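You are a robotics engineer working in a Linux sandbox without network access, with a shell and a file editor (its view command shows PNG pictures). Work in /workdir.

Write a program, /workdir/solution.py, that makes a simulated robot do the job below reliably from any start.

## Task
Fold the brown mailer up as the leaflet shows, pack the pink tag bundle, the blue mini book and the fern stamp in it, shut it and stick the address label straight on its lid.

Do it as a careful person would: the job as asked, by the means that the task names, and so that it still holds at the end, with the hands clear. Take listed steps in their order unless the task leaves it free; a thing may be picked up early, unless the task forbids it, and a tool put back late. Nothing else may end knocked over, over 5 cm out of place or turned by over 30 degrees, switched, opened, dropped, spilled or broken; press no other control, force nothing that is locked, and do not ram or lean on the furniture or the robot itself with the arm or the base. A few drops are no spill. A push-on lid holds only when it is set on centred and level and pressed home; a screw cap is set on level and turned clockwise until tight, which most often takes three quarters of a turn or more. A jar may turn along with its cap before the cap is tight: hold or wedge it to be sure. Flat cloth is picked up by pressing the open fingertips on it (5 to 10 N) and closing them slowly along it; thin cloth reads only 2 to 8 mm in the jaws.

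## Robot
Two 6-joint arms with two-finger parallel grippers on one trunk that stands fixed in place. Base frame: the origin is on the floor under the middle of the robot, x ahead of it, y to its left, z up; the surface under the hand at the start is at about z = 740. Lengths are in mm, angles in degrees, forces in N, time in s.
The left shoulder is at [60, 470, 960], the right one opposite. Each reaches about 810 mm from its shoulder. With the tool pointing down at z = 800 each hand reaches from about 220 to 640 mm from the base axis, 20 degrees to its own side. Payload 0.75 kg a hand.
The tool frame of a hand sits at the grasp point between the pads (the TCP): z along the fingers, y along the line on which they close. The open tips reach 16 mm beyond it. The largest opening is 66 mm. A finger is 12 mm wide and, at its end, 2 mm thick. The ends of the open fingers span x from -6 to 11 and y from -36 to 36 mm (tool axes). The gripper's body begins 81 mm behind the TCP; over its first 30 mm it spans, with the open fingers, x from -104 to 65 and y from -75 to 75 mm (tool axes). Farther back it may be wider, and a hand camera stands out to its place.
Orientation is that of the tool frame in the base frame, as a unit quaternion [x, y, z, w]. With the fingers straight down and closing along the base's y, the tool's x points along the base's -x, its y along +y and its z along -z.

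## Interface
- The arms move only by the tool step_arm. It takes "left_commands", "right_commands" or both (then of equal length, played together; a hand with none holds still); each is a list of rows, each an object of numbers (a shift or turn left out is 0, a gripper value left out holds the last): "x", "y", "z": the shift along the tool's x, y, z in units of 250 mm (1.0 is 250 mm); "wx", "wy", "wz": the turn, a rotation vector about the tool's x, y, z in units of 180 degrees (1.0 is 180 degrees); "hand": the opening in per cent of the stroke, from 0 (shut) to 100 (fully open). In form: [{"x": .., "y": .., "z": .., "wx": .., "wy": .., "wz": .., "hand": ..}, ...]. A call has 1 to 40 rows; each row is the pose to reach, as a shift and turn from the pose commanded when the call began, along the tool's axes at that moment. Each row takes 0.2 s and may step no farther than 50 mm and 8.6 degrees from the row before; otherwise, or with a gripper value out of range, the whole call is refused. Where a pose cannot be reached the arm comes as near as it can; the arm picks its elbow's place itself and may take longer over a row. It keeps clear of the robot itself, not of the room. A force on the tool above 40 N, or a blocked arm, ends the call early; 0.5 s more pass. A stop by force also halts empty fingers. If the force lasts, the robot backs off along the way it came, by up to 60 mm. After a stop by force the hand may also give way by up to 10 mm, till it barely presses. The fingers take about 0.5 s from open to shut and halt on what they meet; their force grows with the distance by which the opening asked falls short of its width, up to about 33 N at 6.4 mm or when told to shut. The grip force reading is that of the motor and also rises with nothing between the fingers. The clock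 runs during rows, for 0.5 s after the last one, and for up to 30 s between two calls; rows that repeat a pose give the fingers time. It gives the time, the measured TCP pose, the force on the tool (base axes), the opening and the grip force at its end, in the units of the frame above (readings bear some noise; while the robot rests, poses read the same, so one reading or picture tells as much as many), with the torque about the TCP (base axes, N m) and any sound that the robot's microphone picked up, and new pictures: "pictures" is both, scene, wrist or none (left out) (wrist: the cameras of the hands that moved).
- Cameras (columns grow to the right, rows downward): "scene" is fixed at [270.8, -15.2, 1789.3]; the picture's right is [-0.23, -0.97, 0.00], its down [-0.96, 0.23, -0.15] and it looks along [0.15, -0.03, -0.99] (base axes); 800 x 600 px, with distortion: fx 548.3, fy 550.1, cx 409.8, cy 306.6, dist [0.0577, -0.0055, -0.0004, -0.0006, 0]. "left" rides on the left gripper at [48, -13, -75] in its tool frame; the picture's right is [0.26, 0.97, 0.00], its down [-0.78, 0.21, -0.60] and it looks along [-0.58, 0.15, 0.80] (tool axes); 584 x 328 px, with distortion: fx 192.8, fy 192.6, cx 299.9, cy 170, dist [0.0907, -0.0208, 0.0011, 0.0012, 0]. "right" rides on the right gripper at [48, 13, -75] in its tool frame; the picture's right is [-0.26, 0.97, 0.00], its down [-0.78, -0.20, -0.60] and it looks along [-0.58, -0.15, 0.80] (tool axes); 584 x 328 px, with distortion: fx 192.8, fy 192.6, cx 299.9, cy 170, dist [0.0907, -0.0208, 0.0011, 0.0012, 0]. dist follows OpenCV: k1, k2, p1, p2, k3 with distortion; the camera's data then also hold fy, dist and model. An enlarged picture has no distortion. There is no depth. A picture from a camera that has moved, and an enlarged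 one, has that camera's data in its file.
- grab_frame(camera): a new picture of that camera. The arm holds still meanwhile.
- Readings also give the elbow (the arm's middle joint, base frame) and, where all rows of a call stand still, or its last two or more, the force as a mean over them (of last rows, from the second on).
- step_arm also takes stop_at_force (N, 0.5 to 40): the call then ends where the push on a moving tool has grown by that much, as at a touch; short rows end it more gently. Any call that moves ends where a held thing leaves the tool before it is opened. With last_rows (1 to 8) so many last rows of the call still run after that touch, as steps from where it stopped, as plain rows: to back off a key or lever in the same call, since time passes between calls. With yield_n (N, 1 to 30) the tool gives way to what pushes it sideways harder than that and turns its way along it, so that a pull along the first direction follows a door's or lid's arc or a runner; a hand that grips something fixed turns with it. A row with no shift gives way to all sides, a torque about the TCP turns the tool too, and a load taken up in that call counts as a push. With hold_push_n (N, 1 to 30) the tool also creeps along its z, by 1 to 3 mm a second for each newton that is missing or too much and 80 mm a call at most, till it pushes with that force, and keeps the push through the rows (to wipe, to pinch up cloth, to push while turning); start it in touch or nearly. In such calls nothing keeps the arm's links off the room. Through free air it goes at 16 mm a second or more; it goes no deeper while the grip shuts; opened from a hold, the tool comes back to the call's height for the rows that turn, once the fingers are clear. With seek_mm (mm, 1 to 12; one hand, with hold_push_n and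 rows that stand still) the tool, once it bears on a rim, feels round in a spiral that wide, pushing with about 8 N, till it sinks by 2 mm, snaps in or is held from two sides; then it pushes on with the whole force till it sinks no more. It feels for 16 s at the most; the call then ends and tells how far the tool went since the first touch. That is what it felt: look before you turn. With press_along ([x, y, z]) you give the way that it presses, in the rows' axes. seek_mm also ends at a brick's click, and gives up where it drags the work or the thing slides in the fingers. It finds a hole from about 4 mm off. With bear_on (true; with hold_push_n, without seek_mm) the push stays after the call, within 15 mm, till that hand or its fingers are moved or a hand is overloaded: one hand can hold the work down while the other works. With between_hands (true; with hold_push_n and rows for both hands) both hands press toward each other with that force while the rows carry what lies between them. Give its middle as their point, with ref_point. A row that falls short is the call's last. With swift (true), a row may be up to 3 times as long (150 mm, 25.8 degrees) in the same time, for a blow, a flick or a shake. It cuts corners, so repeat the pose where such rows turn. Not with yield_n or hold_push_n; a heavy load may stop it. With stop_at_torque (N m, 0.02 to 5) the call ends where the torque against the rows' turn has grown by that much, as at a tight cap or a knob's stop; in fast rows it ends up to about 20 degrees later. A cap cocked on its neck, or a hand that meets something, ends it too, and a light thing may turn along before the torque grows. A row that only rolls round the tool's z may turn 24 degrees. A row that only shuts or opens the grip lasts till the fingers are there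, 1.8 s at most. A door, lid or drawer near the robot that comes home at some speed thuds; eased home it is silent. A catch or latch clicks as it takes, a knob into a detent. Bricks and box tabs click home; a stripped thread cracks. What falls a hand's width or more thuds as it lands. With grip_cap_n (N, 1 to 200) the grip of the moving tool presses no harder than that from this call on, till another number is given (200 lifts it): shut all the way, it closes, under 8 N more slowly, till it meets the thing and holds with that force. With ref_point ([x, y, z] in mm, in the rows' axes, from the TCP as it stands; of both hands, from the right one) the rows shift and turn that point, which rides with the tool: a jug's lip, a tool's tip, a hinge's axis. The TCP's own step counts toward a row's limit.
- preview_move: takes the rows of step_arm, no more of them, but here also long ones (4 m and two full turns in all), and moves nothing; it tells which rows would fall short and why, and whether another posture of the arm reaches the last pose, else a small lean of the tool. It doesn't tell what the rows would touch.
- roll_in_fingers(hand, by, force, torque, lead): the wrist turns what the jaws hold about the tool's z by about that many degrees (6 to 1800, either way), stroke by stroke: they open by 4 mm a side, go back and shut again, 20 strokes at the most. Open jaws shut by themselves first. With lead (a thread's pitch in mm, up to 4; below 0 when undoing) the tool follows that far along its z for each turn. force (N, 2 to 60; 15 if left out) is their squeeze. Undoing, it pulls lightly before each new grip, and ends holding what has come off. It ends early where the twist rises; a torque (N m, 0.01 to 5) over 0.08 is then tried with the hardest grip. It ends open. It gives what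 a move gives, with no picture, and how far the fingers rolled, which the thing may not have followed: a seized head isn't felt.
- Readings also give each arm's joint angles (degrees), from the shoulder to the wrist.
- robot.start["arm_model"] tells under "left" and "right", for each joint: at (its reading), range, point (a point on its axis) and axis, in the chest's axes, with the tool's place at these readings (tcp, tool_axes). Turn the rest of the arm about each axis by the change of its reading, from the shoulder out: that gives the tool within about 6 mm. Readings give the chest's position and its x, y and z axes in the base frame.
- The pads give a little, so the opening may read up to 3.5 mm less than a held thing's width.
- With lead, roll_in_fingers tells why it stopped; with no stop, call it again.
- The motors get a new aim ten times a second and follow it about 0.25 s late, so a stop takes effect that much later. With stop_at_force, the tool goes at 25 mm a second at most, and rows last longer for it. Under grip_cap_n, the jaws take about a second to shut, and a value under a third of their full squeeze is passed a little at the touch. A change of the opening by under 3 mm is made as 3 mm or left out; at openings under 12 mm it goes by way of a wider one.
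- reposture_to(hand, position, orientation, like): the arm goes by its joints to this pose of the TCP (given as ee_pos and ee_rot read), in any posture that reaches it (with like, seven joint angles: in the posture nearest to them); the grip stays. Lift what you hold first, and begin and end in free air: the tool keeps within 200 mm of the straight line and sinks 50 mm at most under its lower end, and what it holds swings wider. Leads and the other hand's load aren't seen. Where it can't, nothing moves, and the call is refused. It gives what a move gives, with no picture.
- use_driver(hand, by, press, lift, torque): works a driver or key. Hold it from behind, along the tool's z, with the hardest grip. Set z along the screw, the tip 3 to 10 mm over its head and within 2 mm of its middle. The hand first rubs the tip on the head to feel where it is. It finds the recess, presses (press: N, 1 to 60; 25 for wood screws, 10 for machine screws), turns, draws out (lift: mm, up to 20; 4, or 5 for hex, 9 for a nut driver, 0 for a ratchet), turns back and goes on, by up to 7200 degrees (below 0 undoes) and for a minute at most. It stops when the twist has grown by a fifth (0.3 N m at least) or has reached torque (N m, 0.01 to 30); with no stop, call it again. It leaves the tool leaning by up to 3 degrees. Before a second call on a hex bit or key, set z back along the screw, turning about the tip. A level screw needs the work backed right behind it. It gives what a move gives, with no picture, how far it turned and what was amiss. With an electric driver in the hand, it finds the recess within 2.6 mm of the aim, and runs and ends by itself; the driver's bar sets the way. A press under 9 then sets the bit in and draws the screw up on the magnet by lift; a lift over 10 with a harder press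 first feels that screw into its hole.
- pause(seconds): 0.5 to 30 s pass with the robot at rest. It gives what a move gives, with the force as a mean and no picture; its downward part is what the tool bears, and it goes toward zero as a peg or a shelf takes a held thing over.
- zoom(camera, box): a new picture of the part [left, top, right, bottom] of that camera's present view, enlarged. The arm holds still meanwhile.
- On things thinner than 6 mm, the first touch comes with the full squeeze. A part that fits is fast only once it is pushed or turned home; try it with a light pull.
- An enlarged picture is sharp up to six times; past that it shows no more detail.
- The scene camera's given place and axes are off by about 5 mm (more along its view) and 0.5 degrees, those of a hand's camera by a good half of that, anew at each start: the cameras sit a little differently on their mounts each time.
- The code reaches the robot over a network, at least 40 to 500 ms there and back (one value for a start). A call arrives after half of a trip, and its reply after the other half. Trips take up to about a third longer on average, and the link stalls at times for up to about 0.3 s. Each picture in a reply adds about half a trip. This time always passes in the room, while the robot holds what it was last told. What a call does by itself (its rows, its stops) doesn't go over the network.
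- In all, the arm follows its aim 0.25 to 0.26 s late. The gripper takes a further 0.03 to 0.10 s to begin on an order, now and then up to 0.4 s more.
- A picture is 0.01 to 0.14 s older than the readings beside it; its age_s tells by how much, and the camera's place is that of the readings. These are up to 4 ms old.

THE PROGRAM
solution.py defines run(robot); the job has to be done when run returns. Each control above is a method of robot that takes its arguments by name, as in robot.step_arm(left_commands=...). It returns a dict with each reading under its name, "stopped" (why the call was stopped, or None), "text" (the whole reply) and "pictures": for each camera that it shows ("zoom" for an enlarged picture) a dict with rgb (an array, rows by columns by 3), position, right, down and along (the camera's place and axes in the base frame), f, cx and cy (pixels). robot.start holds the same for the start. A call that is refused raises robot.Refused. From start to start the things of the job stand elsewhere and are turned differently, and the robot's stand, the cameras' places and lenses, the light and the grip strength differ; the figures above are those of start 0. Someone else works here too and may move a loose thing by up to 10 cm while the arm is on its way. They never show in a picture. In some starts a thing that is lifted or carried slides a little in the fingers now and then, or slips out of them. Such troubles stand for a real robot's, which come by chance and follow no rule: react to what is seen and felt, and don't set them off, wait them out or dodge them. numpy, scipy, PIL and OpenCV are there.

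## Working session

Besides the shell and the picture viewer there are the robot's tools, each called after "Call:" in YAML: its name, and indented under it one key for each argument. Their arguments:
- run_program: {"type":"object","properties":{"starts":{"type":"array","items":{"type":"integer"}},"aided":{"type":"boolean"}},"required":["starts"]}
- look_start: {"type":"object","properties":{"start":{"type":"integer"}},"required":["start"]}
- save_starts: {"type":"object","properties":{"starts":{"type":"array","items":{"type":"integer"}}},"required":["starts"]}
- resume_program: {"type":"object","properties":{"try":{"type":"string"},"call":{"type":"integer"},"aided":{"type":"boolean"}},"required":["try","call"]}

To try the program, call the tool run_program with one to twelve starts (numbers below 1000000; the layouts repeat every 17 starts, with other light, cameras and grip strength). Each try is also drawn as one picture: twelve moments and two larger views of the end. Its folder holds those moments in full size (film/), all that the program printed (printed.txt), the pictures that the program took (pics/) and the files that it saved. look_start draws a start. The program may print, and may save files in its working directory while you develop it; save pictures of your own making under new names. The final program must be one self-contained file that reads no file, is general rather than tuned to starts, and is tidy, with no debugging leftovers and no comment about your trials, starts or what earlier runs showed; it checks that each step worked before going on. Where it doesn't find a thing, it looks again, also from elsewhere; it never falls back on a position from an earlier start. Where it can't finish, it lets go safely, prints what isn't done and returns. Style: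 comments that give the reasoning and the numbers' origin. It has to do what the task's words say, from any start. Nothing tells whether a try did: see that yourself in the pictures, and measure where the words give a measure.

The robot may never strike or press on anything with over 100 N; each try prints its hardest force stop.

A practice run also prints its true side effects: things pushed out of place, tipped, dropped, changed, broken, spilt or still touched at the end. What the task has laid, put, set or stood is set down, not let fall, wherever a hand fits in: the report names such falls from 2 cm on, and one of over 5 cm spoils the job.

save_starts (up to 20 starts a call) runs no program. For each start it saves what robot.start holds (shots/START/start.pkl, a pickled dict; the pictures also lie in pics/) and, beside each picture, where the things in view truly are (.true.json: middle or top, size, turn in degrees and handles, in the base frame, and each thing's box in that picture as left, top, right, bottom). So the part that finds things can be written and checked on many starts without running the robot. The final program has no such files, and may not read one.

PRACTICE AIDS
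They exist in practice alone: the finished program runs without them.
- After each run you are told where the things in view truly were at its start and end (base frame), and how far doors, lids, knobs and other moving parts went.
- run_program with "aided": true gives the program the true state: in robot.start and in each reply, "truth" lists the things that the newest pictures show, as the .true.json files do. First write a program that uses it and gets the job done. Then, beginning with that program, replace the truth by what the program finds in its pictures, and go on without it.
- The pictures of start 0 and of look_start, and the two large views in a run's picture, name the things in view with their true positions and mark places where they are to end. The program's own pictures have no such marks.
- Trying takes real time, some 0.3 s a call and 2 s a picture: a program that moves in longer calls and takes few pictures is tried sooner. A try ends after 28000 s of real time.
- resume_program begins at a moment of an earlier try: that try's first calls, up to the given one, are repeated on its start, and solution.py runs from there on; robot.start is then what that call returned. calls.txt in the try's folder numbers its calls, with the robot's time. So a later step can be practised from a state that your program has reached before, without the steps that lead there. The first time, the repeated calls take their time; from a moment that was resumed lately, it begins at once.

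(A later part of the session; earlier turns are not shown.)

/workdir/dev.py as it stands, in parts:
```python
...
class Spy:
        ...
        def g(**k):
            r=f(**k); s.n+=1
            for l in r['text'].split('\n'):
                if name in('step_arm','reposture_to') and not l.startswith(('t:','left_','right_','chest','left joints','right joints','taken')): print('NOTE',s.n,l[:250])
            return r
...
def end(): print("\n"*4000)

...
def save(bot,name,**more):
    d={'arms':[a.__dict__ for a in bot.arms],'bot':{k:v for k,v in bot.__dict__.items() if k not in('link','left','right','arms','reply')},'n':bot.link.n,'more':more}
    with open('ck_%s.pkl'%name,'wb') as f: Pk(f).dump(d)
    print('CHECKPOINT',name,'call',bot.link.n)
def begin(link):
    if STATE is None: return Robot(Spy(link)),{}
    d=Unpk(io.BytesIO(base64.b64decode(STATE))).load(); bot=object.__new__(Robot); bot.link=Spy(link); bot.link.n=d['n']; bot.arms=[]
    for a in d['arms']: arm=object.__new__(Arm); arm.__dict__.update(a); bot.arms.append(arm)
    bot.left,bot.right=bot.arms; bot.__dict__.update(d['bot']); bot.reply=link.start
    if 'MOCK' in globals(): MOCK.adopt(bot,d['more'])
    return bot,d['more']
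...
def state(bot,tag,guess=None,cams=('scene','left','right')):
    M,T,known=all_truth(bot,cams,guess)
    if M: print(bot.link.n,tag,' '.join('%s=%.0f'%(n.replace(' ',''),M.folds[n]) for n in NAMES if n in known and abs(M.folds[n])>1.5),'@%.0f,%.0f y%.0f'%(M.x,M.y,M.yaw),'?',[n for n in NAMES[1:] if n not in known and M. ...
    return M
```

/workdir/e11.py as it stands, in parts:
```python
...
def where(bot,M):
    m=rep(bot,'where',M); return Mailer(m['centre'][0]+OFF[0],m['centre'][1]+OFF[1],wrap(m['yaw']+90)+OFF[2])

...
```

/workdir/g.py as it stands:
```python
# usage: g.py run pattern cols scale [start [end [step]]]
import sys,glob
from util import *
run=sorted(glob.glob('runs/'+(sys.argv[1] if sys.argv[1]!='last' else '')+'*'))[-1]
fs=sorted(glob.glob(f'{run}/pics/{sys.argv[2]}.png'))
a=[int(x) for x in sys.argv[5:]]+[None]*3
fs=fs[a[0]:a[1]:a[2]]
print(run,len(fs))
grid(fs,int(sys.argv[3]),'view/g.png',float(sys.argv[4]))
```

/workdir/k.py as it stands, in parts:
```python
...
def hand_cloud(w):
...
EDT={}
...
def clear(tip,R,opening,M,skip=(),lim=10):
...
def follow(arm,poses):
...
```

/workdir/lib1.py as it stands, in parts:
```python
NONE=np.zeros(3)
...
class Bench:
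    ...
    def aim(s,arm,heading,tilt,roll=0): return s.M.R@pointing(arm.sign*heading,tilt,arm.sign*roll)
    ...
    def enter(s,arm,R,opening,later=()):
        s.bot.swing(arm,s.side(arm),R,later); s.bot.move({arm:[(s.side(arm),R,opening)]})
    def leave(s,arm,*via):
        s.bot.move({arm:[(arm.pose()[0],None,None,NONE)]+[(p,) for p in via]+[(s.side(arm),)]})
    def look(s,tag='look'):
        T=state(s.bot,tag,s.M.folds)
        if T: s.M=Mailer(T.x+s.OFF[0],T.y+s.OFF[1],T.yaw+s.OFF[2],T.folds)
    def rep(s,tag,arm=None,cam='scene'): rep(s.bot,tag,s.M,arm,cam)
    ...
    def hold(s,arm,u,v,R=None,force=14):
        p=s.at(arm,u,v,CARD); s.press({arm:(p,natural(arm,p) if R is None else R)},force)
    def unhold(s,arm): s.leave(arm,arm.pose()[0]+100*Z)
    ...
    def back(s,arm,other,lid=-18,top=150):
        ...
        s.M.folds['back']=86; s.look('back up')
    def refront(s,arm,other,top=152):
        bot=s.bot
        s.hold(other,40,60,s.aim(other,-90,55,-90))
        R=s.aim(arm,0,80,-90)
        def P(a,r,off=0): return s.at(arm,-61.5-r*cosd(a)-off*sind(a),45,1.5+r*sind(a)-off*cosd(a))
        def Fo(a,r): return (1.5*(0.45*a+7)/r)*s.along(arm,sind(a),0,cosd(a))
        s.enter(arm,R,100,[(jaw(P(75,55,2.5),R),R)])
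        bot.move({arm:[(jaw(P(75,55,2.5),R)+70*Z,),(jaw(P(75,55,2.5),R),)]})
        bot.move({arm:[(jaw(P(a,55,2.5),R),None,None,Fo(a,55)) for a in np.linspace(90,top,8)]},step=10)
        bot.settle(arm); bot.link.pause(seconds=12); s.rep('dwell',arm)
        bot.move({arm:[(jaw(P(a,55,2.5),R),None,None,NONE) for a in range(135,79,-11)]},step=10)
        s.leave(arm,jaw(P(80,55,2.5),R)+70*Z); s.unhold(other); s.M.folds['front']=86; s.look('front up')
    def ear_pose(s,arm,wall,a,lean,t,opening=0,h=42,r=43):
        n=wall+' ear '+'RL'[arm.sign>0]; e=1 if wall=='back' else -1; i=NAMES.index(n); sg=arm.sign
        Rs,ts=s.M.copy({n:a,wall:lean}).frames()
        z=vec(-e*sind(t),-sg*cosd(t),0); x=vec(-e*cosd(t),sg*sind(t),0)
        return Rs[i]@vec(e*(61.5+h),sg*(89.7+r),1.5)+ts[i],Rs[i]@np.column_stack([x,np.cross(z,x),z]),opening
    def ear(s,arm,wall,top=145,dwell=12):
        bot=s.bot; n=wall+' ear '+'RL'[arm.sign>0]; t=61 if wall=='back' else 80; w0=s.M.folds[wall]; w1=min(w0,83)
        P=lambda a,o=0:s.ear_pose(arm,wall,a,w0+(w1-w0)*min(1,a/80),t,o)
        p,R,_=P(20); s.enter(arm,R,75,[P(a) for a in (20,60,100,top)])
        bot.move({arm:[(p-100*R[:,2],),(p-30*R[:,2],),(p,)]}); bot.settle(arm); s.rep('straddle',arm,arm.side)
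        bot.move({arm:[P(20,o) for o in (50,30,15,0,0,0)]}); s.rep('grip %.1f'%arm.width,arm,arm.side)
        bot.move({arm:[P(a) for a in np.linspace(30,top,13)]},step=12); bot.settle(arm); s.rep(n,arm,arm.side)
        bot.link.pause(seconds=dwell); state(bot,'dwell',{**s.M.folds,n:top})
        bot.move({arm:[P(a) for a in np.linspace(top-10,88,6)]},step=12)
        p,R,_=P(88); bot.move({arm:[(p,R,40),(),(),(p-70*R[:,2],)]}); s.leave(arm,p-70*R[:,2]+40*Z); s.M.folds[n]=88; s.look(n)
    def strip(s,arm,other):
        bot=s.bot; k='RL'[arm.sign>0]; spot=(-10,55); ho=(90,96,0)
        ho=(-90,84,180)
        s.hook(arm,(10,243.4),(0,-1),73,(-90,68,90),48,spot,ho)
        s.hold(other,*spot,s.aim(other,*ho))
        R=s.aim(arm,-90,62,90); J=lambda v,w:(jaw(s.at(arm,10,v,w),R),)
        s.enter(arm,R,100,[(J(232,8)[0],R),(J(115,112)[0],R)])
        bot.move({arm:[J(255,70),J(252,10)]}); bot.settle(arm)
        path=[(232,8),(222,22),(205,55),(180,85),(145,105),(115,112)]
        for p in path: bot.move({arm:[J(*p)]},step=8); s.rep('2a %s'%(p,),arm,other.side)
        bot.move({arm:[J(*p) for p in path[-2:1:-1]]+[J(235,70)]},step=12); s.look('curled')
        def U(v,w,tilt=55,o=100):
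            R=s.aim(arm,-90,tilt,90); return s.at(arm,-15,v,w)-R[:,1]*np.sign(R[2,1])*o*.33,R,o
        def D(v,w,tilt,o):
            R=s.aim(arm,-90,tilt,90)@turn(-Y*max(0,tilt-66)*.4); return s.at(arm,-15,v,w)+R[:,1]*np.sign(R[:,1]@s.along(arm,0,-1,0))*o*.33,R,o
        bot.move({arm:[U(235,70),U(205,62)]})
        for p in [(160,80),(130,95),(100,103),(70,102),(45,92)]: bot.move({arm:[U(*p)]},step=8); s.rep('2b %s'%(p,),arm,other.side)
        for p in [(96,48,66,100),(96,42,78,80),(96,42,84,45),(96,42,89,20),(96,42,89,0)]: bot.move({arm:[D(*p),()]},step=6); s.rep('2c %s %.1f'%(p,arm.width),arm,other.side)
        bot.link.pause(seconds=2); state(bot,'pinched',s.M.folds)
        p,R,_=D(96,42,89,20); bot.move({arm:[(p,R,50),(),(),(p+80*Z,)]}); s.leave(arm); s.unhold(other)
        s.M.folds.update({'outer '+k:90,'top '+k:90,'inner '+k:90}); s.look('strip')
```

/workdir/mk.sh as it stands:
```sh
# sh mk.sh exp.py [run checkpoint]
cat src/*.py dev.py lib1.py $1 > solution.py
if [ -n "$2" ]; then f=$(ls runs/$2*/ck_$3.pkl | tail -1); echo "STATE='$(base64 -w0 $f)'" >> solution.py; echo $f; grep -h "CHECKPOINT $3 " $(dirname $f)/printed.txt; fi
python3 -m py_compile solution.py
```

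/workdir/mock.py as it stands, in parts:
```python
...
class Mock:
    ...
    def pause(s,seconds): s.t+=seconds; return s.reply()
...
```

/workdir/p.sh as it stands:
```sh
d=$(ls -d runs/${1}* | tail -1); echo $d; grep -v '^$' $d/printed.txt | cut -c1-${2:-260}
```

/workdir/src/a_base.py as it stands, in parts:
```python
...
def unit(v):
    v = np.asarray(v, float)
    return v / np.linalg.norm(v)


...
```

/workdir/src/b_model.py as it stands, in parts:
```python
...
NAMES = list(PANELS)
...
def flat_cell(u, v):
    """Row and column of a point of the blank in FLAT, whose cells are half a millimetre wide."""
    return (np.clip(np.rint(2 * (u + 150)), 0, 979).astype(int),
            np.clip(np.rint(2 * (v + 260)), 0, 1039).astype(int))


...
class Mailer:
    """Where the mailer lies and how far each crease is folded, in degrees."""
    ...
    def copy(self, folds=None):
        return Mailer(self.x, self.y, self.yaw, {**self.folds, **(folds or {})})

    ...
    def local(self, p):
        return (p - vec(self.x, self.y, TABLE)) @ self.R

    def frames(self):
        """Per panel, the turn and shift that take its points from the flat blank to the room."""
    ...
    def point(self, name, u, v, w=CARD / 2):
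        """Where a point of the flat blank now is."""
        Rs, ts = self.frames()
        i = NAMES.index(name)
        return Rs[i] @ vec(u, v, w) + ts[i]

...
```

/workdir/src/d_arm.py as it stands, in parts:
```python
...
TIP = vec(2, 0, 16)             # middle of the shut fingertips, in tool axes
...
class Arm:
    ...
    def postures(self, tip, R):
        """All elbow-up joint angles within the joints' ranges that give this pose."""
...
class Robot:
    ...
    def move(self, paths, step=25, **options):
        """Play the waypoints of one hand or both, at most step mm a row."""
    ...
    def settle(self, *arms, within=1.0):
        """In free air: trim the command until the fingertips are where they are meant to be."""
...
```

Call:
resume_program:
  try: "021_start16"
  call: 177
  aided: true

```text
start 16: the program ran to its end; ended at 507 s after 125 calls; force stops 0; side effects: parcel left back ear is still touched; parcel right inner is still touched; picture: runs/023_start16/film.png
truly, at the start (base frame, mm): brown mailer middle [332.0, -29.0, 741.0], turned -87.0 degrees; pink tag bundle middle [447.0, 401.0, 748.0], turned -108.0 degrees; brown mailer inside top [336.0, -29.0, 743.0], turned -87.0 degrees; blue mini book middle [540.0, 340.0, 748.0], turned 75.0 degrees; fern stamp middle [297.0, 290.0, 748.0], turned -36.0 degrees; address label middle [380.0, -379.0, 815.0], turned -65.0 degrees; brown mailer back wall middle [430.0, -23.0, 741.0], turned to -0.0 degrees (shut 90.0, open 0.0); brown mailer front wall middle [234.0, -35.0, 741.0], turned to 0.0 degrees (shut 90.0, open 0.0); brown mailer right outer wall middle [339.0, -159.0, 741.0], turned to 0.0 degrees (shut 90.0, open 0.0); brown mailer right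 back ear middle [435.0, -141.0, 741.0], turned to 0.0 degrees (shut 90.0, open 0.0); brown mailer right front ear middle [242.0, -152.0, 741.0], turned to -0.0 degrees (shut 90.0, open 0.0); brown mailer left outer wall middle [324.0, 101.0, 741.0], turned to 0.0 degrees (shut 90.0, open 0.0); brown mailer right wall top middle [342.0, -199.0, 741.0], turned to 0.0 degrees (shut 90.0, open 0.0); brown mailer left back ear middle [421.0, 94.0, 741.0], turned to 0.0 degrees (shut 90.0, open 0.0); brown mailer left front ear middle [228.0, 83.0, 741.0], turned to -0.0 degrees (shut 90.0, open 0.0); brown mailer lid middle [526.0, -18.0, 741.0], turned to -0.0 degrees (shut 90.0, open 0.0)
truly, at the end (base frame, mm): brown mailer middle [298.0, -18.0, 743.0], turned -95.0 degrees; pink tag bundle middle [447.0, 401.0, 748.0], turned -108.0 degrees; brown mailer inside top [302.0, -19.0, 745.0], turned -95.0 degrees; blue mini book middle [540.0, 340.0, 748.0], turned 75.0 degrees; fern stamp middle [297.0, 290.0, 748.0], turned -36.0 degrees; address label middle [380.0, -379.0, 815.0], turned -65.0 degrees; brown mailer right inner wall middle [281.0, -227.0, 741.0], turned to 1.3 degrees (shut 90.0, open 0.0); brown mailer right wall top middle [285.0, -188.0, 742.0], turned to 1.5 degrees (shut 90.0, open 0.0); brown mailer left back ear middle [370.0, 94.0, 776.0], turned to -2.3 degrees (shut 90.0, open 0.0); brown mailer left lid wing middle [367.0, 88.0, 874.0], turned to 4.4 degrees (shut 90.0, open 0.0); brown mailer right outer wall middle [288.0, -148.0, 743.0], turned to -4.0 degrees (shut 90.0, open 0.0); brown mailer left wall top middle [312.0, 151.0, 742.0], turned to 0.1 degrees (shut 90.0, open 0.0); brown mailer left outer wall middle [309.0, 111.0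, 741.0], turned to 1.1 degrees (shut 90.0, open 0.0); brown mailer left inner wall middle [315.0, 190.0, 742.0], turned to -0.1 degrees (shut 90.0, open 0.0); brown mailer right front ear middle [211.0, -124.0, 780.0], turned to -33.7 degrees (shut 90.0, open 0.0); brown mailer right back ear middle [352.0, -140.0, 781.0], turned to -4.7 degrees (shut 90.0, open 0.0)
truly, parts that move: brown mailer back wall turns from 90 (shut) to 0 (open) degrees: -0 at the start, -0 to 84.7 on the way, 84.7 at the end; brown mailer front wall turns from 90 (shut) to 0 (open) degrees: 0 at the start, 0 to 155.8 on the way, 86.7 at the end; brown mailer right outer wall turns from 90 (shut) to 0 (open) degrees: 0 at the start, -17.2 to 1.2 on the way, -4 at the end; brown mailer right back ear turns from 90 (shut) to 0 (open) degrees: 0 at the start, -16.4 to 0 on the way, -4.7 at the end; brown mailer right front ear turns from 90 (shut) to 0 (open) degrees: -0 at the start, -60.7 to -0 on the way, -33.7 at the end; brown mailer left outer wall turns from 90 (shut) to 0 (open) degrees: 0 at the start, 0 to 5 on the way, 1.1 at the end; brown mailer right wall top turns from 90 (shut) to 0 (open) degrees: 0 at the start, -0.4 to 5.8 on the way, 1.5 at the end; brown mailer left back ear turns from 90 (shut) to 0 (open) degrees: 0 at the start, -16.4 to 0 on the way, -2.3 at the end
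```

```bash
cd /workdir && sh p.sh 023 220
```

```text
runs/023_start16
191 dwell  tip [23. 45. 31.] err [ 4.2  0.1 -4. ] F [-3.  5.  4.] front=156 frontearL=-61 frontearR=-61 @304,-18,741 y-2 t0
197 front up front=91 frontearL=-34 frontearR=-34 @305,-18 y-2 ? []
  hook [-3.1  1.2 -1.8] [-2.2  1.1 -1.1] [-1.9  0.6  1.4] [-3.   3.  -0.5]
214 hooked  wingL=33 @303,-12,742 y-1 t0
220 look front=91 frontearL=-34 frontearR=-34 @303,-12 y-1 ? []
232 under  tip [202. 102.  26.] err [ 2.   3.8 -1.7] F [-6.  4.  2.] front=93 frontearR=-34 wingL=15 @303,-11,741 y-1 t0
234 lifted  tip [173. 101.  87.] err [ 0.   2.2 -3.8] F [ 8. -3. -6.] back=15 front=93 frontearR=-34 lid=8 wingL=31 @303,-11,741 y-1 t0
236 gripped 1.8  tip [185. 116.  63.] err [ 0.8  1.8 -2.2] F [-5.  1.  2.] back=14 front=93 frontearR=-34 lid=9 wingL=31 @304,-12,741 y-2 t0
238 76  tip [111. 124. 128.] err [ 4.6  4.7 -3.7] F [-2. -0.  0.] back=71 front=93 frontearR=-34 wingL=-2 @304,-11,742 y-2 t0
248 146  tip [-39. 128.  93.] err [3.7 8.2 3.8] F [-2. 17. 13.] backearL=-3 backearR=-3 frontearL=-34 @294,-11,741 y-4 t0
253 dwell  tip [-38. 123.  88.] err [ 5.   3.5 -1.3] F [-2. 34. 16.] backearL=-16 backearR=-16 frontearL=-34 wingL=2 @299,-16,743 y-5 t1
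256 dwell front=92 back=142 lid=-3 frontearL=-34 backearL=-16 wingL=2 backearR=-16 @299,-16 y-5 ? []
258 86  tip [ 79. 111. 140.] err [ 2.7 -9.1  1.2] F [-3. 11.  7.] backearL=-5 backearR=-5 frontearR=-34 lid=-3 wingL=6 @300,-17,743 y-5 t1
264 back up front=92 back=83 lid=-2 frontearL=-34 backearL=-5 wingL=6 backearR=-5 @300,-17 y-5 ? ['front ear R']
CHECKPOINT back call 264
277 straddle  tip [-48. 130.  43.] err [-0.4  0.2 -0.8] F [ 2. -2. -4.] backearL=-5 backearR=-5 frontearL=-34 frontearR=-34 @300,-17,742 y-5 t0
279 grip 0.0  tip [-47. 130.  43.] err [ 0.1 -0.3 -0.8] F [ 3. -4. -4.] backearL=-5 backearR=-5 frontearL=-34 frontearR=-34 @300,-17,742 y-5 t0
282 front ear L  tip [-43.  54.  46.] err [-0.7 -0.7 -0.3] F [-4.  7.  0.] back=83 backearL=-5 backearR=-5 front=87 frontearL=-34 frontearR=-34 @300,-17,742 y-5 t0
286 dwell front=87 back=83 frontearL=-34 backearL=-5 frontearR=-34 backearR=-5 @300,-17 y-5 ? ['lid', 'wing L', 'top L', 'inner L']
292 front ear L front=87 back=84 lid=-2 wingL=6 frontearR=-34 backearR=-5 @300,-17 y-5 ? ['front ear L', 'back ear L']
299 straddle  tip [ 64. 136.  51.] err [12.5  5.5  5.8] F [10. 13. 21.] back=71 backearL=-9 backearR=-5 frontearR=-34 innerR=3 outerL=2 outerR=-6 topR=2 wingL=6 @300,-17,745 y-5 t2
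301 grip 0.0  tip [ 69. 145.  50.] err [17.3 15.3  5.4] F [ 8. 21. 25.] back=85 backearL=-6 backearR=-5 frontearR=-34 innerR=6 outerL=5 outerR=-17 topR=6 wingL=5 @298,-19,750 y-5 t5
NOTE 302 stops so far: 1
NOTE 302 stopped in row 6 (left hand): the arm was blocked (hand on something outside); the commanded pose is now the measured one
FAILED b.ear(arm,wall)
                                  ~~~~~^^^^^^^^^^
  File "solution.py", line 860, in ear
    bot.move({arm:[P(a) for a in np.linspace(30,top,13)]},step=12); bot.settle(arm); s.rep(n,arm,arm.side)
    ~~~~~~~~^^^^^^^^^^^^^^^^^^^^^^^^^^^^^^^^^^^^^^^^^^^^^^^^^^^^^^
  File "solution.py", line 438, in move
    raise Failed(self.reply['stopped'])
<run_path>.Failed: stopped in row 6 (left hand): the arm was blocked (hand on something outside); the commanded pose is now the measured one
```

```bash
cd /workdir && ls runs/023*/pics | grep png | tail -22 | tr '\n' ' '; ls runs/023*/film; python3 g.py 023 '*left' 3 0.7 -9
```

```text
277_scene.png 279_scene.png 289_scene.png 294_scene.png 295_scene.png 296_left.png 297_right.png 299_scene.png 303_scene.png 304_left.png 305_right.png 318_left.png 320_left.png 324_left.png 326_scene.png 327_left.png 328_right.png 332_scene.png 333_left.png 334_right.png 341_left.png 343_left.png 00_97s.png
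01_125s.png
02_148s.png
03_188s.png
04_230s.png
05_280s.png
06_314s.png
07_366s.png
08_390s.png
09_432s.png
10_444s.png
11_507s.png
runs/023_start16 9
```

View /workdir/view/g.png

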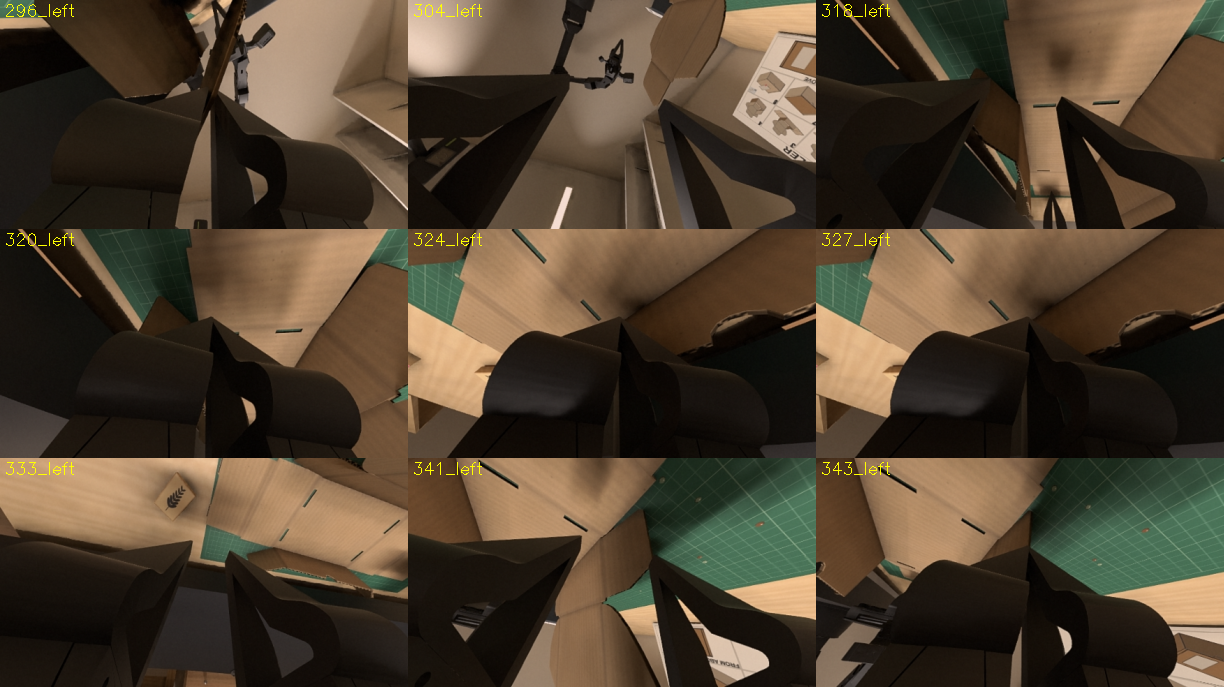

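```bash
cd /workdir && python3 -c "
from PIL import Image
im=Image.open('runs/023_start16/film/11_507s.png'); print(im.size); w,h=im.size
im.crop((w*.3,h*.3,w*.8,h*.85)).resize((1000,825),Image.LANCZOS).save('view/g.png')"
```

```text
(640, 400)
```

View /workdir/view/g.png

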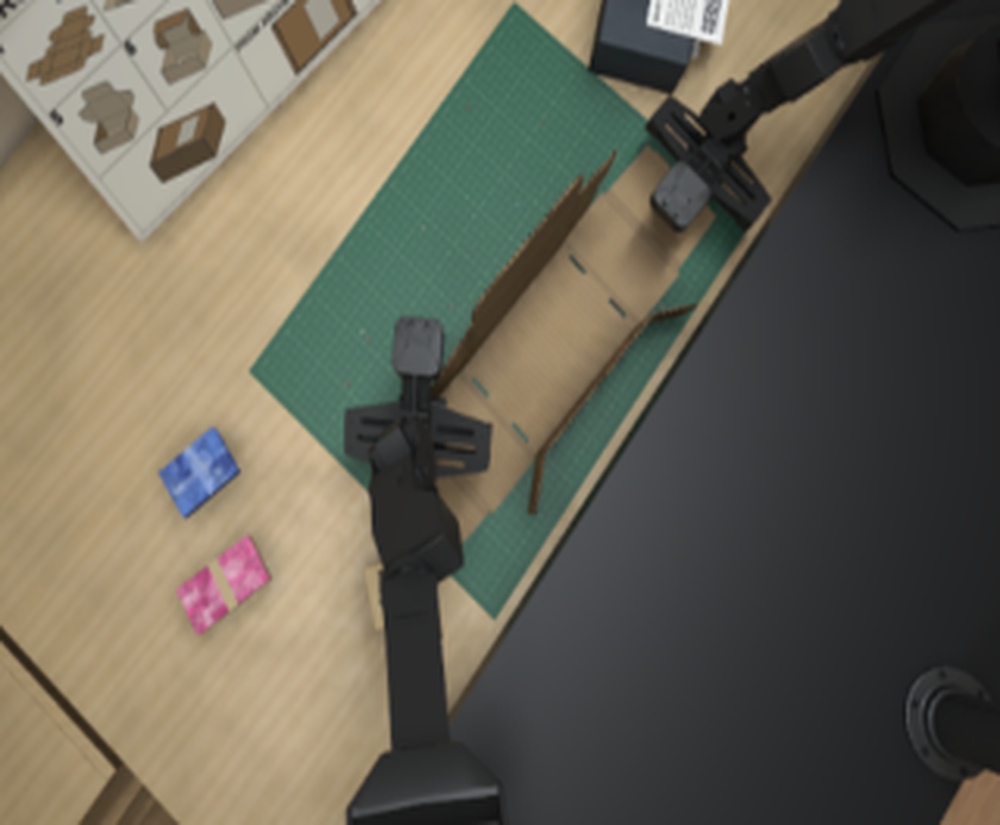

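```bash
cd /workdir
cat > /tmp/a.py <<'E'
exec(open('k.py').read()); exec(open('lib1.py').read())
class B: pass
b=Bench(B(),Mailer(305,-15,0,{'front':86,'back':84,'lid':-3,'wing L':6,'front ear L':-10}),None)
arm=L; n='back ear L'
def P(a,off=4,back=0):
    hd,t,h=[np.interp(a,[0,60,90,145],v) for v in ([-95,-90,-85,-70],[38,40,44,48],[28,30,30,22])]
    R=b.aim(arm,hd,t); return b.M.copy({n:a}).point(n,61.5+h,89.7+48,-off)-back*R[:,2],R
for a,off,bk in [(-8,18,60),(-8,18,20),(-8,18,0)]+[(a,4,0) for a in (-8,10,30,60,90,120,145)]:
    p,R=P(a,off,bk); print(a,b.M.local(p),clear(p,R,0,b.M.copy({n:a}),(),20))
print(follow(arm,[P(a) for a in np.linspace(-8,145,20)]))
E
python3 /tmp/a.py
```

```text
-8 [ 94. 182.  64.] {}
-8 [ 92. 150.  39.] {'finger>back ear L': 19}
-8 [ 90. 135.  27.] {'knob>wing L': 5, 'finger>back ear L': 3}
-8 [ 76. 136.  28.] {'knob>wing L': 8, 'finger>back ear L': 3}
10 [ 62. 138.  30.] {'knob>wing L': 8, 'finger>back ear L': 5}
30 [ 45. 134.  32.] {'knob>wing L': 7, 'finger>back ear L': 7}
60 [ 26. 118.  35.] {'finger>back ear L': 12}
90 [17. 95. 36.] {'rail>wing L': 11, 'finger>back ear L': 13}
120 [20. 70. 32.] {'rail>front ear L': 19, 'rail>wing L': 0, 'finger>back ear L': 10}
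145 [32. 54. 27.] {'rail>front': 17, 'rail>front ear L': 14, 'rail>wing L': 0, 'finger>back ear L': 5}
['margin 29 j5 14..46 j4 87..123 j6 -146..-137 elbow 112', 'margin 32 j5 -46..-14 j4 -93..-57 j6 34..43 elbow 112']
```

```bash
cd /workdir && cat >> k.py <<'E'
_HC={}
def fast(tip,R,opening,fr,names,skip=()):
    """least clearance of the hand (fingers ignored for panels in skip) -> (value, what)"""
    if opening not in _HC:
        H=hand_cloud(opening*.66); _HC[opening]=(np.vstack(list(H.values()))-TIP,np.concatenate([[k]*len(v) for k,v in H.items()]))
    P,lab=_HC[opening]; W=tip+P@R.T; best=(99,'')
    for n in names:
        i=NAMES.index(n); l=(W-fr[1][i])@fr[0][i]; d=np.hypot(EDT[n][flat_cell(l[:,0],l[:,1])],np.maximum(0,abs(l[:,2]-1.5)-1.5))
        if n in skip: d=np.where(lab=='finger',d*4,d)
        j=d.argmin(); best=min(best,(d[j],lab[j]+'>'+n))
    d=np.hypot(np.maximum(0,W[:,0]-185),np.maximum(0,W[:,2]-833))-12; best=min(best,(d.min(),'platform'))
    d=W[:,2]-743; best=min(best,(d.min(),'table'))
    return best
E
cat > /tmp/a.py <<'E'
exec(open('k.py').read()); exec(open('lib1.py').read())
class B: pass
b=Bench(B(),Mailer(305,-15,0,{'front':86,'back':84,'lid':-3,'wing L':6,'front ear L':-10}),None)
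arm=L; n='back ear L'
names=['front','back','lid','flap','wing L','front ear L',n]
def j5(p,R):
    w=p-216*R[:,2]; q=L.postures(p,R); return abs(q[0][4]) if q else -1
for a in (-8,30,60,90,120,145):
    M=b.M.copy({n:a}); fr=M.frames(); p=M.point(n,61.5+26,89.7+48,-4); out=[]
    for hd in range(-150,1,15):
        for t in (30,38,46,54,62,70):
            for roll in range(-180,180,30):
                R=b.aim(arm,hd,t,roll); c=fast(p,R,0,fr,names,(n,))
                if c[0]>9: out.append((round(c[0]),hd,t,roll))
    out.sort(reverse=True)
    print(a,len(out),[(*o,round(j5(p,b.aim(arm,*o[1:])))) for o in out[:16]])
E
time python3 /tmp/a.py
```

```text
-8 67 [(24, -135, 38, 90, 76), (24, -150, 38, 90, 89), (24, -150, 38, -90, 90), (23, -150, 38, 60, 89), (23, -150, 38, -60, 90), (22, -135, 38, 120, 76), (22, -150, 38, 120, 90), (20, -135, 38, -60, 77), (19, -30, 38, -30, 34), (19, -30, 38, -90, 35), (19, -135, 38, 30, 77), (19, -150, 38, 30, 89), (18, -120, 38, 30, 64), (18, -150, 38, -30, 90), (17, -120, 38, 120, 64), (17, -135, 38, -90, 77)]
30 83 [(26, -105, 38, -60, 51), (26, -120, 38, -60, 61), (23, -75, 38, 30, 38), (23, -90, 38, 30, 43), (23, -105, 38, 30, 51), (23, -120, 38, 30, 61), (22, -90, 38, -60, 43), (22, -135, 38, 30, 73), (22, -135, 38, -60, 73), (21, -90, 38, 120, 43), (21, -90, 38, 90, 43), (20, -60, 38, 30, 36), (20, -90, 38, -90, 43), (18, -60, 38, 0, 35), (18, -75, 38, -60, 38), (18, -75, 38, -90, 38)]
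60 79 [(30, -75, 38, 0, 37), (29, -75, 38, -90, 37), (27, -75, 46, 0, 25), (26, -90, 38, 90, 41), (25, -75, 38, 30, 37), (25, -75, 38, -60, 37), (24, -75, 38, 60, 37), (23, -90, 38, 0, 41), (23, -90, 38, -90, 41), (22, -90, 46, -90, 33), (21, -60, 46, 0, 21), (20, -60, 46, 30, 21), (20, -90, 46, 0, 33), (19, -60, 38, -30, 35), (19, -75, 54, 0, 17), (18, -60, 38, -60, 35)]
90 45 [(23, -75, 38, 0, 34), (21, -75, 46, -180, 23), (19, -90, 38, 0, 39), (19, -90, 38, -90, 39), (18, -75, 46, 0, 23), (18, -75, 46, -90, 23), (18, -75, 38, -90, 35), (18, -75, 30, 0, 47), (18, -90, 30, 0, 49), (17, -60, 54, -180, 6), (16, -60, 54, 0, 5), (15, -60, 54, -90, 5), (14, -45, 62, 0, 12), (14, -60, 46, 0, 18), (14, -75, 38, 60, 35), (14, -75, 38, 30, 34)]
120 12 [(15, -90, 30, 0, 47), (14, -45, 62, 30, 15), (14, -60, 46, -180, 16), (13, -60, 54, 60, 2), (13, -90, 30, -90, 47), (12, -30, 62, 90, 24), (12, -75, 38, 0, 32), (11, -60, 54, -120, 3), (11, -75, 30, 60, 44), (10, -45, 62, 90, 15), (10, -75, 38, 60, 32), (9, 0, 70, -120, 44)]
145 8 [(12, 0, 62, 120, 46), (11, -30, 62, 30, 25), (11, -75, 30, -90, 42), (10, -30, 62, 60, 25), (10, -30, 62, -90, 25), (9, -15, 62, 90, 35), (9, -15, 62, -90, 35), (9, -30, 62, 90, 25)]
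real	0m3.270s
user	0m3.376s
sys	0m0.088s
```

```bash
cd /workdir && python3 - <<'E'
s=open('lib1.py').read()
s=s.replace("def refront(s,arm,other,top=152):","def refront(s,arm,other,top=143):")
s=s.replace("""        P=lambda a,o=0:s.ear_pose(arm,wall,a,w0+(w1-w0)*min(1,a/80),t,o)
        p,R,_=P(20); s.enter(arm,R,75,[P(a) for a in (20,60,100,top)])""","""        P=lambda a,o=0:s.ear_pose(arm,wall,a,w0+(w1-w0)*np.clip(a/60,0,1),t,o); a0=s.M.folds[n]+10
        p,R,_=P(a0); s.enter(arm,R,55,[P(a) for a in (a0,60,100,top)])""")
s=s.replace("[P(20,o) for o in (50,30,15,0,0,0)]","[P(a0,o) for o in (30,15,0,0,0)]").replace("np.linspace(30,top,13)","np.linspace(a0+10,top,14)")
s=s.replace("    def strip(s,","""    def back_ear(s,arm,top=136,dwell=12):
        bot=s.bot; n='back ear '+'RL'[arm.sign>0]; a0=s.M.folds[n]
        def P(a,off=4,back=0):
            hd,t,h=[np.interp(a,[0,60,90,140],v) for v in ([-105,-85,-80,-76],[38,38,37,35],[32,32,31,25])]
            R=s.aim(arm,hd,t); return s.M.copy({n:a}).point(n,61.5+h,arm.sign*(89.7+48),-off)-back*R[:,2],R
        def F(a): return 0.57*(0.45*a+7)/48*unit(P(a+1)[0]-P(a)[0])
        p,R=P(a0,16); s.enter(arm,R,0,[P(a) for a in (a0,60,top)])
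        bot.move({arm:[(P(a0,16,70)[0]+40*Z,),P(a0,16,40),(p,)]}); bot.settle(arm); s.rep('behind',arm,arm.side)
        for part in ((0,30),(45,60),(75,90),(105,120,top)):
            bot.move({arm:[(*P(a),None,F(a)) for a in part]},step=8); s.rep('%d'%part[-1],arm,arm.side)
        bot.settle(arm); bot.link.pause(seconds=dwell); state(bot,'dwell',{**s.M.folds,n:top})
        bot.move({arm:[(*P(a),None,NONE) for a in np.linspace(top,60,6)]+[P(60,8,40)]},step=12)
        s.leave(arm); s.M.folds[n]=80; s.look(n)
    def strip(s,""")
open('lib1.py','w').write(s)
E
cat > e16.py <<'E'
def run(link):
    bot,S=begin(link); L,Rr=bot.left,bot.right
    try:
        b=Bench(bot,S['M'],S['OFF']); b.M.folds.update(front=80)
        b.refront(L,Rr)
        b.back(L,Rr); save(bot,'back',M=b.M,OFF=b.OFF)
        b.hold(Rr,-10,115,b.aim(Rr,-90,86,180),force=10)
        b.back_ear(L); b.ear(L,'front')
        b.unhold(Rr)
        b.look(); save(bot,'ears',M=b.M,OFF=b.OFF)
        b.strip(L,Rr); save(bot,'stripL',M=b.M,OFF=b.OFF)
    except Exception as e: print('FAILED',traceback.format_exc()[-500:])
    end()
E
sh mk.sh e16.py 021 B && python3 mock.py 16 | grep -v '@332' | cut -c1-200
```

```text
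runs/021_start16/ck_B.pkl
CHECKPOINT B call 177
  hook [-0.1  0.1 -0.1] [-0.1  0.1 -0.1] [-0.1  0.1 -0.1] [-0.1 -0.1 -0.1]
CHECKPOINT back call 246
MOCK call 278 hands near 27.0
CHECKPOINT ears call 293
  hook [-0.1  0.1 -0.1] [-0.1  0.1 -0.1] [-0.2  0.2 -0.1] [-0.3  0.  -0.1]
MOCK call 347 hands near 29.0
MOCK call 359 hands near 20.0
MOCK call 360 left limit [  43.    5.  106. -171.  -74.   40.]
CHECKPOINT stripL call 364
start 16 t 310 calls 187
```

Call:
resume_program:
  try: "021_start16"
  call: 177
  aided: true

```text
start 16: the program ran to its end; ended at 634 s after 226 calls; force stops 0; side effects: parcel is still touched; parcel left inner is still touched; picture: runs/024_start16/film.png
truly, at the start (base frame, mm): brown mailer middle [332.0, -29.0, 741.0], turned -87.0 degrees; pink tag bundle middle [447.0, 401.0, 748.0], turned -108.0 degrees; brown mailer inside top [336.0, -29.0, 743.0], turned -87.0 degrees; blue mini book middle [540.0, 340.0, 748.0], turned 75.0 degrees; fern stamp middle [297.0, 290.0, 748.0], turned -36.0 degrees; address label middle [380.0, -379.0, 815.0], turned -65.0 degrees; brown mailer back wall middle [430.0, -23.0, 741.0], turned to -0.0 degrees (shut 90.0, open 0.0); brown mailer front wall middle [234.0, -35.0, 741.0], turned to 0.0 degrees (shut 90.0, open 0.0); brown mailer right outer wall middle [339.0, -159.0, 741.0], turned to 0.0 degrees (shut 90.0, open 0.0); brown mailer right back ear middle [435.0, -141.0, 741.0], turned to 0.0 degrees (shut 90.0, open 0.0); brown mailer right front ear middle [242.0, -152.0, 741.0], turned to -0.0 degrees (shut 90.0, open 0.0); brown mailer left outer wall middle [324.0, 101.0, 741.0], turned to 0.0 degrees (shut 90.0, open 0.0); brown mailer right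 wall top middle [342.0, -199.0, 741.0], turned to 0.0 degrees (shut 90.0, open 0.0); brown mailer left back ear middle [421.0, 94.0, 741.0], turned to 0.0 degrees (shut 90.0, open 0.0); brown mailer left front ear middle [228.0, 83.0, 741.0], turned to -0.0 degrees (shut 90.0, open 0.0); brown mailer lid middle [526.0, -18.0, 741.0], turned to -0.0 degrees (shut 90.0, open 0.0)
truly, at the end (base frame, mm): brown mailer middle [293.0, 2.0, 741.0], turned -95.0 degrees; pink tag bundle middle [447.0, 401.0, 748.0], turned -108.0 degrees; brown mailer inside top [297.0, 2.0, 743.0], turned -95.0 degrees; blue mini book middle [540.0, 340.0, 748.0], turned 75.0 degrees; fern stamp middle [297.0, 290.0, 748.0], turned -36.0 degrees; address label middle [380.0, -379.0, 815.0], turned -65.0 degrees; brown mailer left inner wall middle [303.0, 114.0, 834.0], turned to 70.8 degrees (shut 90.0, open 0.0); brown mailer right outer wall middle [282.0, -128.0, 742.0], turned to 0.6 degrees (shut 90.0, open 0.0); brown mailer right front ear middle [215.0, -109.0, 776.0], turned to -3.8 degrees (shut 90.0, open 0.0); brown mailer left wall top middle [304.0, 137.0, 805.0], turned to 6.1 degrees (shut 90.0, open 0.0); brown mailer front wall middle [227.0, 8.0, 777.0], turned to 81.9 degrees (shut 90.0, open 0.0); brown mailer right back ear middle [356.0, -122.0, 774.0], turned to -1.2 degrees (shut 90.0, open 0.0); brown mailer back wall middle [366.0, -4.0, 776.0], turned to 70.3 degrees (shut 90.0, open 0.0); brown mailer right wall top middle [278.0, -167.0, 742.0], turned to 0.3 degrees (shut 90.0, open 0.0); brown mailer left lid wing middle [406.0, 102.0, 868.0], turned to 6.2 degrees (shut 90.0, open 0.0); brown mailer lid middle [399.0, -7.0, 866.0], turned to -0.7 degrees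 (shut 90.0, open 0.0)
truly, parts that move: brown mailer back wall turns from 90 (shut) to 0 (open) degrees: -0 at the start, -0 to 79.4 on the way, 70.3 at the end; brown mailer front wall turns from 90 (shut) to 0 (open) degrees: 0 at the start, 0 to 142.6 on the way, 81.9 at the end; brown mailer right outer wall turns from 90 (shut) to 0 (open) degrees: 0 at the start, -5.4 to 1.3 on the way, 0.6 at the end; brown mailer right back ear turns from 90 (shut) to 0 (open) degrees: 0 at the start, -6.7 to 0 on the way, -1.2 at the end; brown mailer right front ear turns from 90 (shut) to 0 (open) degrees: -0 at the start, -16 to -0 on the way, -3.8 at the end; brown mailer left outer wall turns from 90 (shut) to 0 (open) degrees: 0 at the start, 0 to 92.5 on the way, 56.2 at the end; brown mailer right wall top turns from 90 (shut) to 0 (open) degrees: 0 at the start, -0.4 to 2.3 on the way, 0.3 at the end; brown mailer left back ear turns from 90 (shut) to 0 (open) degrees: 0 at the start, -6.7 to 131.5 on the way, 78.2 at the end
```

```bash
cd /workdir && sh p.sh 024 200
```

```text
runs/024_start16
191 dwell  tip [14. 44. 42.] err [ 1.1 -0.7 -0.1] F [ 1. -2.  3.] front=142 frontearL=-15 frontearR=-15 @304,-18,741 y-2 t0
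197 front up front=83 frontearL=-4 frontearR=-4 @305,-17 y-2 ? []
  hook [ 0.8  1.4 -1.4] [ 1.4  1.4 -1.2] [1.6 0.9 1.4] [-1.7  5.9  0.5]
212 hooked  wingL=32 @302,-10,742 y-1 t0
218 look front=84 frontearL=-4 frontearR=-4 @302,-10 y-1 ? []
231 under  tip [200. 101.  26.] err [ 0.2  2.9 -2.5] F [-6.  4.  3.] front=84 frontearR=-4 wingL=15 @302,-10,741 y-1 t0
233 lifted  tip [172. 102.  87.] err [-0.7  3.2 -3.6] F [ 7. -3. -6.] back=14 front=84 frontearR=-4 lid=7 wingL=31 @302,-10,741 y-1 t0
235 gripped 1.8  tip [184. 117.  63.] err [ 0.3  2.2 -2.2] F [-5.  2.  3.] back=14 front=84 frontearR=-4 lid=9 wingL=31 @303,-10,741 y-2 t0
237 76  tip [113. 125. 127.] err [ 6.4  5.5 -5.1] F [-2.  2.  2.] back=70 front=84 frontearR=-4 @303,-10,742 y-2 t0
247 146  tip [-39. 127.  94.] err [3.4 7.9 4.8] F [ 0. 16. 12.] backearL=-2 backearR=-2 frontearL=-4 frontearR=-4 @288,-12,741 y-5 t0
252 dwell  tip [-36. 121.  90.] err [6.9 1.4 0.2] F [-5. 29. 11.] backearL=-7 backearR=-7 frontearL=-4 frontearR=-4 wingL=9 @296,-18,743 y-6 t1
255 dwell front=83 back=138 lid=-5 frontearL=-4 backearL=-7 wingL=9 frontearR=-4 backearR=-7 @296,-18 y-6 ? []
257 86  tip [ 75. 110. 138.] err [ -1.6 -10.1  -0.8] F [-2.  6.  4.] frontearR=-4 lid=-5 wingL=6 @296,-18,743 y-6 t1
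263 back up front=83 back=80 lid=-4 frontearL=-4 wingL=6 frontearR=-4 @296,-18 y-6 ? []
CHECKPOINT back call 263
277 behind  tip [ 86. 137.  31.] err [ 2.  -0.7  1.1] F [ 1. -0.  3.] frontearR=-4 wingL=6 @297,-17,742 y-6 t0
279 30  tip [ 52. 135.  39.] err [4.1 1.2 2.4] F [ 7. -2. -5.] backearL=23 frontearR=-4 wingL=6 @297,-17,743 y-6 t1
281 60  tip [ 31. 119.  41.] err [2.4 0.8 1.5] F [ 5. -1. -5.] backearL=54 frontearL=-4 frontearR=-4 @297,-17,744 y-6 t1
283 90  tip [20. 97. 40.] err [ 0.5  2.1 -0.1] F [1. 1. 2.] backearL=87 frontearL=-4 frontearR=-4 wingL=6 @297,-16,742 y-6 t0
285 136  tip [32. 60. 35.] err [2.9 1.4 1.9] F [-3.  4.  4.] back=69 backearL=130 frontearL=-4 frontearR=-4 @297,-16,742 y-6 t0
292 dwell front=82 back=69 frontearL=-4 backearL=132 frontearR=-4 @297,-16 y-6 ? ['lid', 'wing L']
297 back ear L front=83 back=69 outerL=7 topL=-20 frontearR=-4 @297,-16 y-6 ? ['front ear L', 'back ear L', 'wing L']
304 straddle  tip [-60. 133.  45.] err [1.9 0.5 1.1] F [ 1. -1.  2.] backearL=78 frontearL=-4 frontearR=-4 @297,-16,742 y-6 t0
306 grip 1.8  tip [-61. 134.  43.] err [ 0.6  1.4 -0.4] F [-1.  1.  7.] backearL=78 frontearL=5 frontearR=-4 @297,-16,741 y-6 t0
311 front ear L  tip [-42.  53.  47.] err [ 0.1 -1.9  1. ] F [  5. -11.  -5.] back=69 backearL=78 front=82 frontearL=145 frontearR=-4 @296,-15,742 y-6 t0
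315 dwell front=82 back=69 frontearL=145 backearL=78 frontearR=-4 @295,-15 y-5 ? ['lid', 'wing L', 'wing R']
321 front ear L front=82 back=69 frontearL=87 wingL=6 outerL=6 topL=-15 frontearR=-4 @295,-14 y-5 ? ['back ear L']
325 look front=83 back=70 lid=-2 frontearL=87 backearL=78 wingL=6 frontearR=-4 @294,-14 y-5 ? []
CHECKPOINT ears call 325
  hook [ 1.4  0.  -0.2] [ 1.6 -0.2  0. ] [ 1.7  1.9 -0. ] [-2.1  2.6  0.2]
342 hooked  back=69 backearL=78 front=82 frontearR=-4 innerL=34 topL=14 @296,-8,741 y-6 t0
348 look front=83 back=70 lid=-3 frontearL=87 backearL=78 wingL=6 innerL=12 frontearR=-4 @296,-7 y-6 ? ['back ear R']
363 2a (232, 8)  tip [ 13. 208.  21.] err [ 3.1  5.1 -2.8] F [-3.  5.  2.] back=69 backearL=78 front=82 frontearR=-4 innerL=13 @296,-7,741 y-6 t0
365 2a (222, 22)  tip [ 11. 195.  37.] err [ 1.4  2.3 -0.5] F [-0.  2. -4.] back=69 backearL=78 front=82 frontearR=-4 innerL=19 outerL=4 topL=4 @296,-7,741 y-6 t0
367 2a (205, 55)  tip [ 11. 178.  70.] err [ 0.6  1.7 -0.4] F [-0.  1. -5.] back=69 backearL=78 front=82 frontearL=87 frontearR=-4 innerL=25 outerL=14 topL=8 @296,-7,741 y-6 t0
369 2a (180, 85)  tip [ 11. 152. 101.] err [0.8 0.9 0.4] F [-0.  2. -4.] back=69 backearL=78 front=82 frontearL=87 frontearR=-4 innerL=28 outerL=29 topL=11 @296,-7,741 y-6 t0
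371 2a (145, 105)  tip [ 12. 117. 121.] err [1.7 0.9 0.2] F [-3.  5.  0.] back=69 backearL=78 front=82 frontearR=-4 innerL=27 outerL=50 topL=10 wingL=6 @296,-7,741 y-6 t0
373 2a (115, 112)  tip [ 12.  88. 127.] err [ 1.7  2.  -0.1] F [-4.  5.  1.] back=69 backearL=79 front=82 frontearR=-4 innerL=26 outerL=66 topL=9 wingL=6 @296,-7,741 y-6 t0
377 curled front=82 back=69 backearL=78 outerL=29 innerL=14 frontearR=-4 @296,-7 y-6 ? ['lid', 'front ear L', 'wing L', 'wing R', 'inner R']
380 2b (160, 80)  tip [-13. 187.  62.] err [1.6 0.4 0.8] F [-0.  2. -4.] back=69 front=82 frontearL=87 frontearR=-4 innerL=31 outerL=42 topL=4 @296,-7,741 y-6 t0
382 2b (130, 95)  tip [-14. 159.  77.] err [1.4 1.9 0.7] F [ 0.  2. -4.] back=69 backearL=78 front=82 frontearL=87 frontearR=-4 innerL=31 outerL=61 topL=4 @296,-7,741 y-6 t0
384 2b (100, 103)  tip [-15. 129.  82.] err [ 0.3  2.  -1.6] F [-4.  4.  2.] back=69 backearL=84 front=82 frontearL=87 frontearR=-4 innerL=32 outerL=78 topL=5 @296,-7,741 y-6 t0
386 2b (70, 102)  tip [-14. 100.  82.] err [ 1.4  2.8 -0.9] F [-3.  6.  2.] back=69 backearL=92 front=82 frontearL=95 frontearR=-4 innerL=36 outerL=91 topL=8 @296,-7,741 y-6 t0
388 2b (45, 92)  tip [-12.  75.  74.] err [3.3 3.  1.2] F [-3.  7.  4.] back=69 backearL=97 front=82 frontearL=108 frontearR=-4 innerL=55 outerL=92 topL=17 @296,-7,741 y-6 t0
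390 2c (96, 48, 66, 100) 65.8  tip [-12.  66.  63.] err [ 2.5 -0.3  1.6] F [-3.  6.  2.] back=69 backearL=96 front=82 frontearL=105 frontearR=-4 innerL=77 outerL=92 topL=18 @296,-7,741 y-6 t0
392 2c (96, 42, 78, 80) 52.8  tip [-12.  70.  50.] err [ 2.6 -0.5  2.4] F [-3.  5.  3.] back=69 backearL=92 front=82 frontearL=92 frontearR=-4 innerL=105 outerL=90 topL=16 @296,-7,741 y-6 t0
394 2c (96, 42, 84, 45) 41.1  tip [-12.  73.  50.] err [ 2.8 -8.7  6.6] F [-1.  1.  4.] back=69 backearL=89 front=82 frontearL=90 frontearR=-4 innerL=112 outerL=90 topL=16 @296,-7,741 y-6 t0
396 2c (96, 42, 89, 20) 40.7  tip [-13.  73.  52.] err [  2.2 -16.6   9.8] F [ 0. -5.  4.] back=70 backearL=89 front=82 frontearL=90 frontearR=-4 innerL=112 outerL=90 topL=17 @296,-7,741 y-6 t0
398 2c (96, 42, 89, 0) 40.7  tip [-15.  80.  52.] err [  0.5 -15.7   9.9] F [  7. -15.  -1.] back=70 backearL=89 front=82 frontearL=90 frontearR=-4 innerL=111 outerL=90 topL=17 @295,1,741 y-6 t0
402 pinched front=82 back=70 frontearL=90 backearL=89 outerL=90 topL=16 innerL=112 frontearR=-4 @295,1 y-6 ? ['lid', 'wing L', 'wing R', 'inner R']
NOTE 403 stopped in row 7 (left hand): the held thing left the tool; the commanded pose is now the measured one
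FAILED ine 908, in run
    b.strip(L,Rr); save(bot,'stripL',M=b.M,OFF=b.OFF)
    ~~~~~~~^^^^^^
  File "solution.py", line 896, in strip
    p,R,_=D(96,42,89,20); bot.move({arm:[(p,R,50),(),(),(p+80*Z,)]}); s.leave(arm); s.unhold(other)
                          ~~~~~~~~^^^^^^^^^^^^^^^^^^^^^^^^^^^^^^^^^^
  File "solution.py", line 438, in move
    raise Failed(self.reply['stopped'])
<run_path>.Failed: stopped in row 7 (left hand): the held thing left the tool; the commanded pose is now the measured one
```

```bash
cd /workdir && python3 g.py 024 '*right' 3 0.72 -13 -1
```

```text
runs/024_start16 12
```

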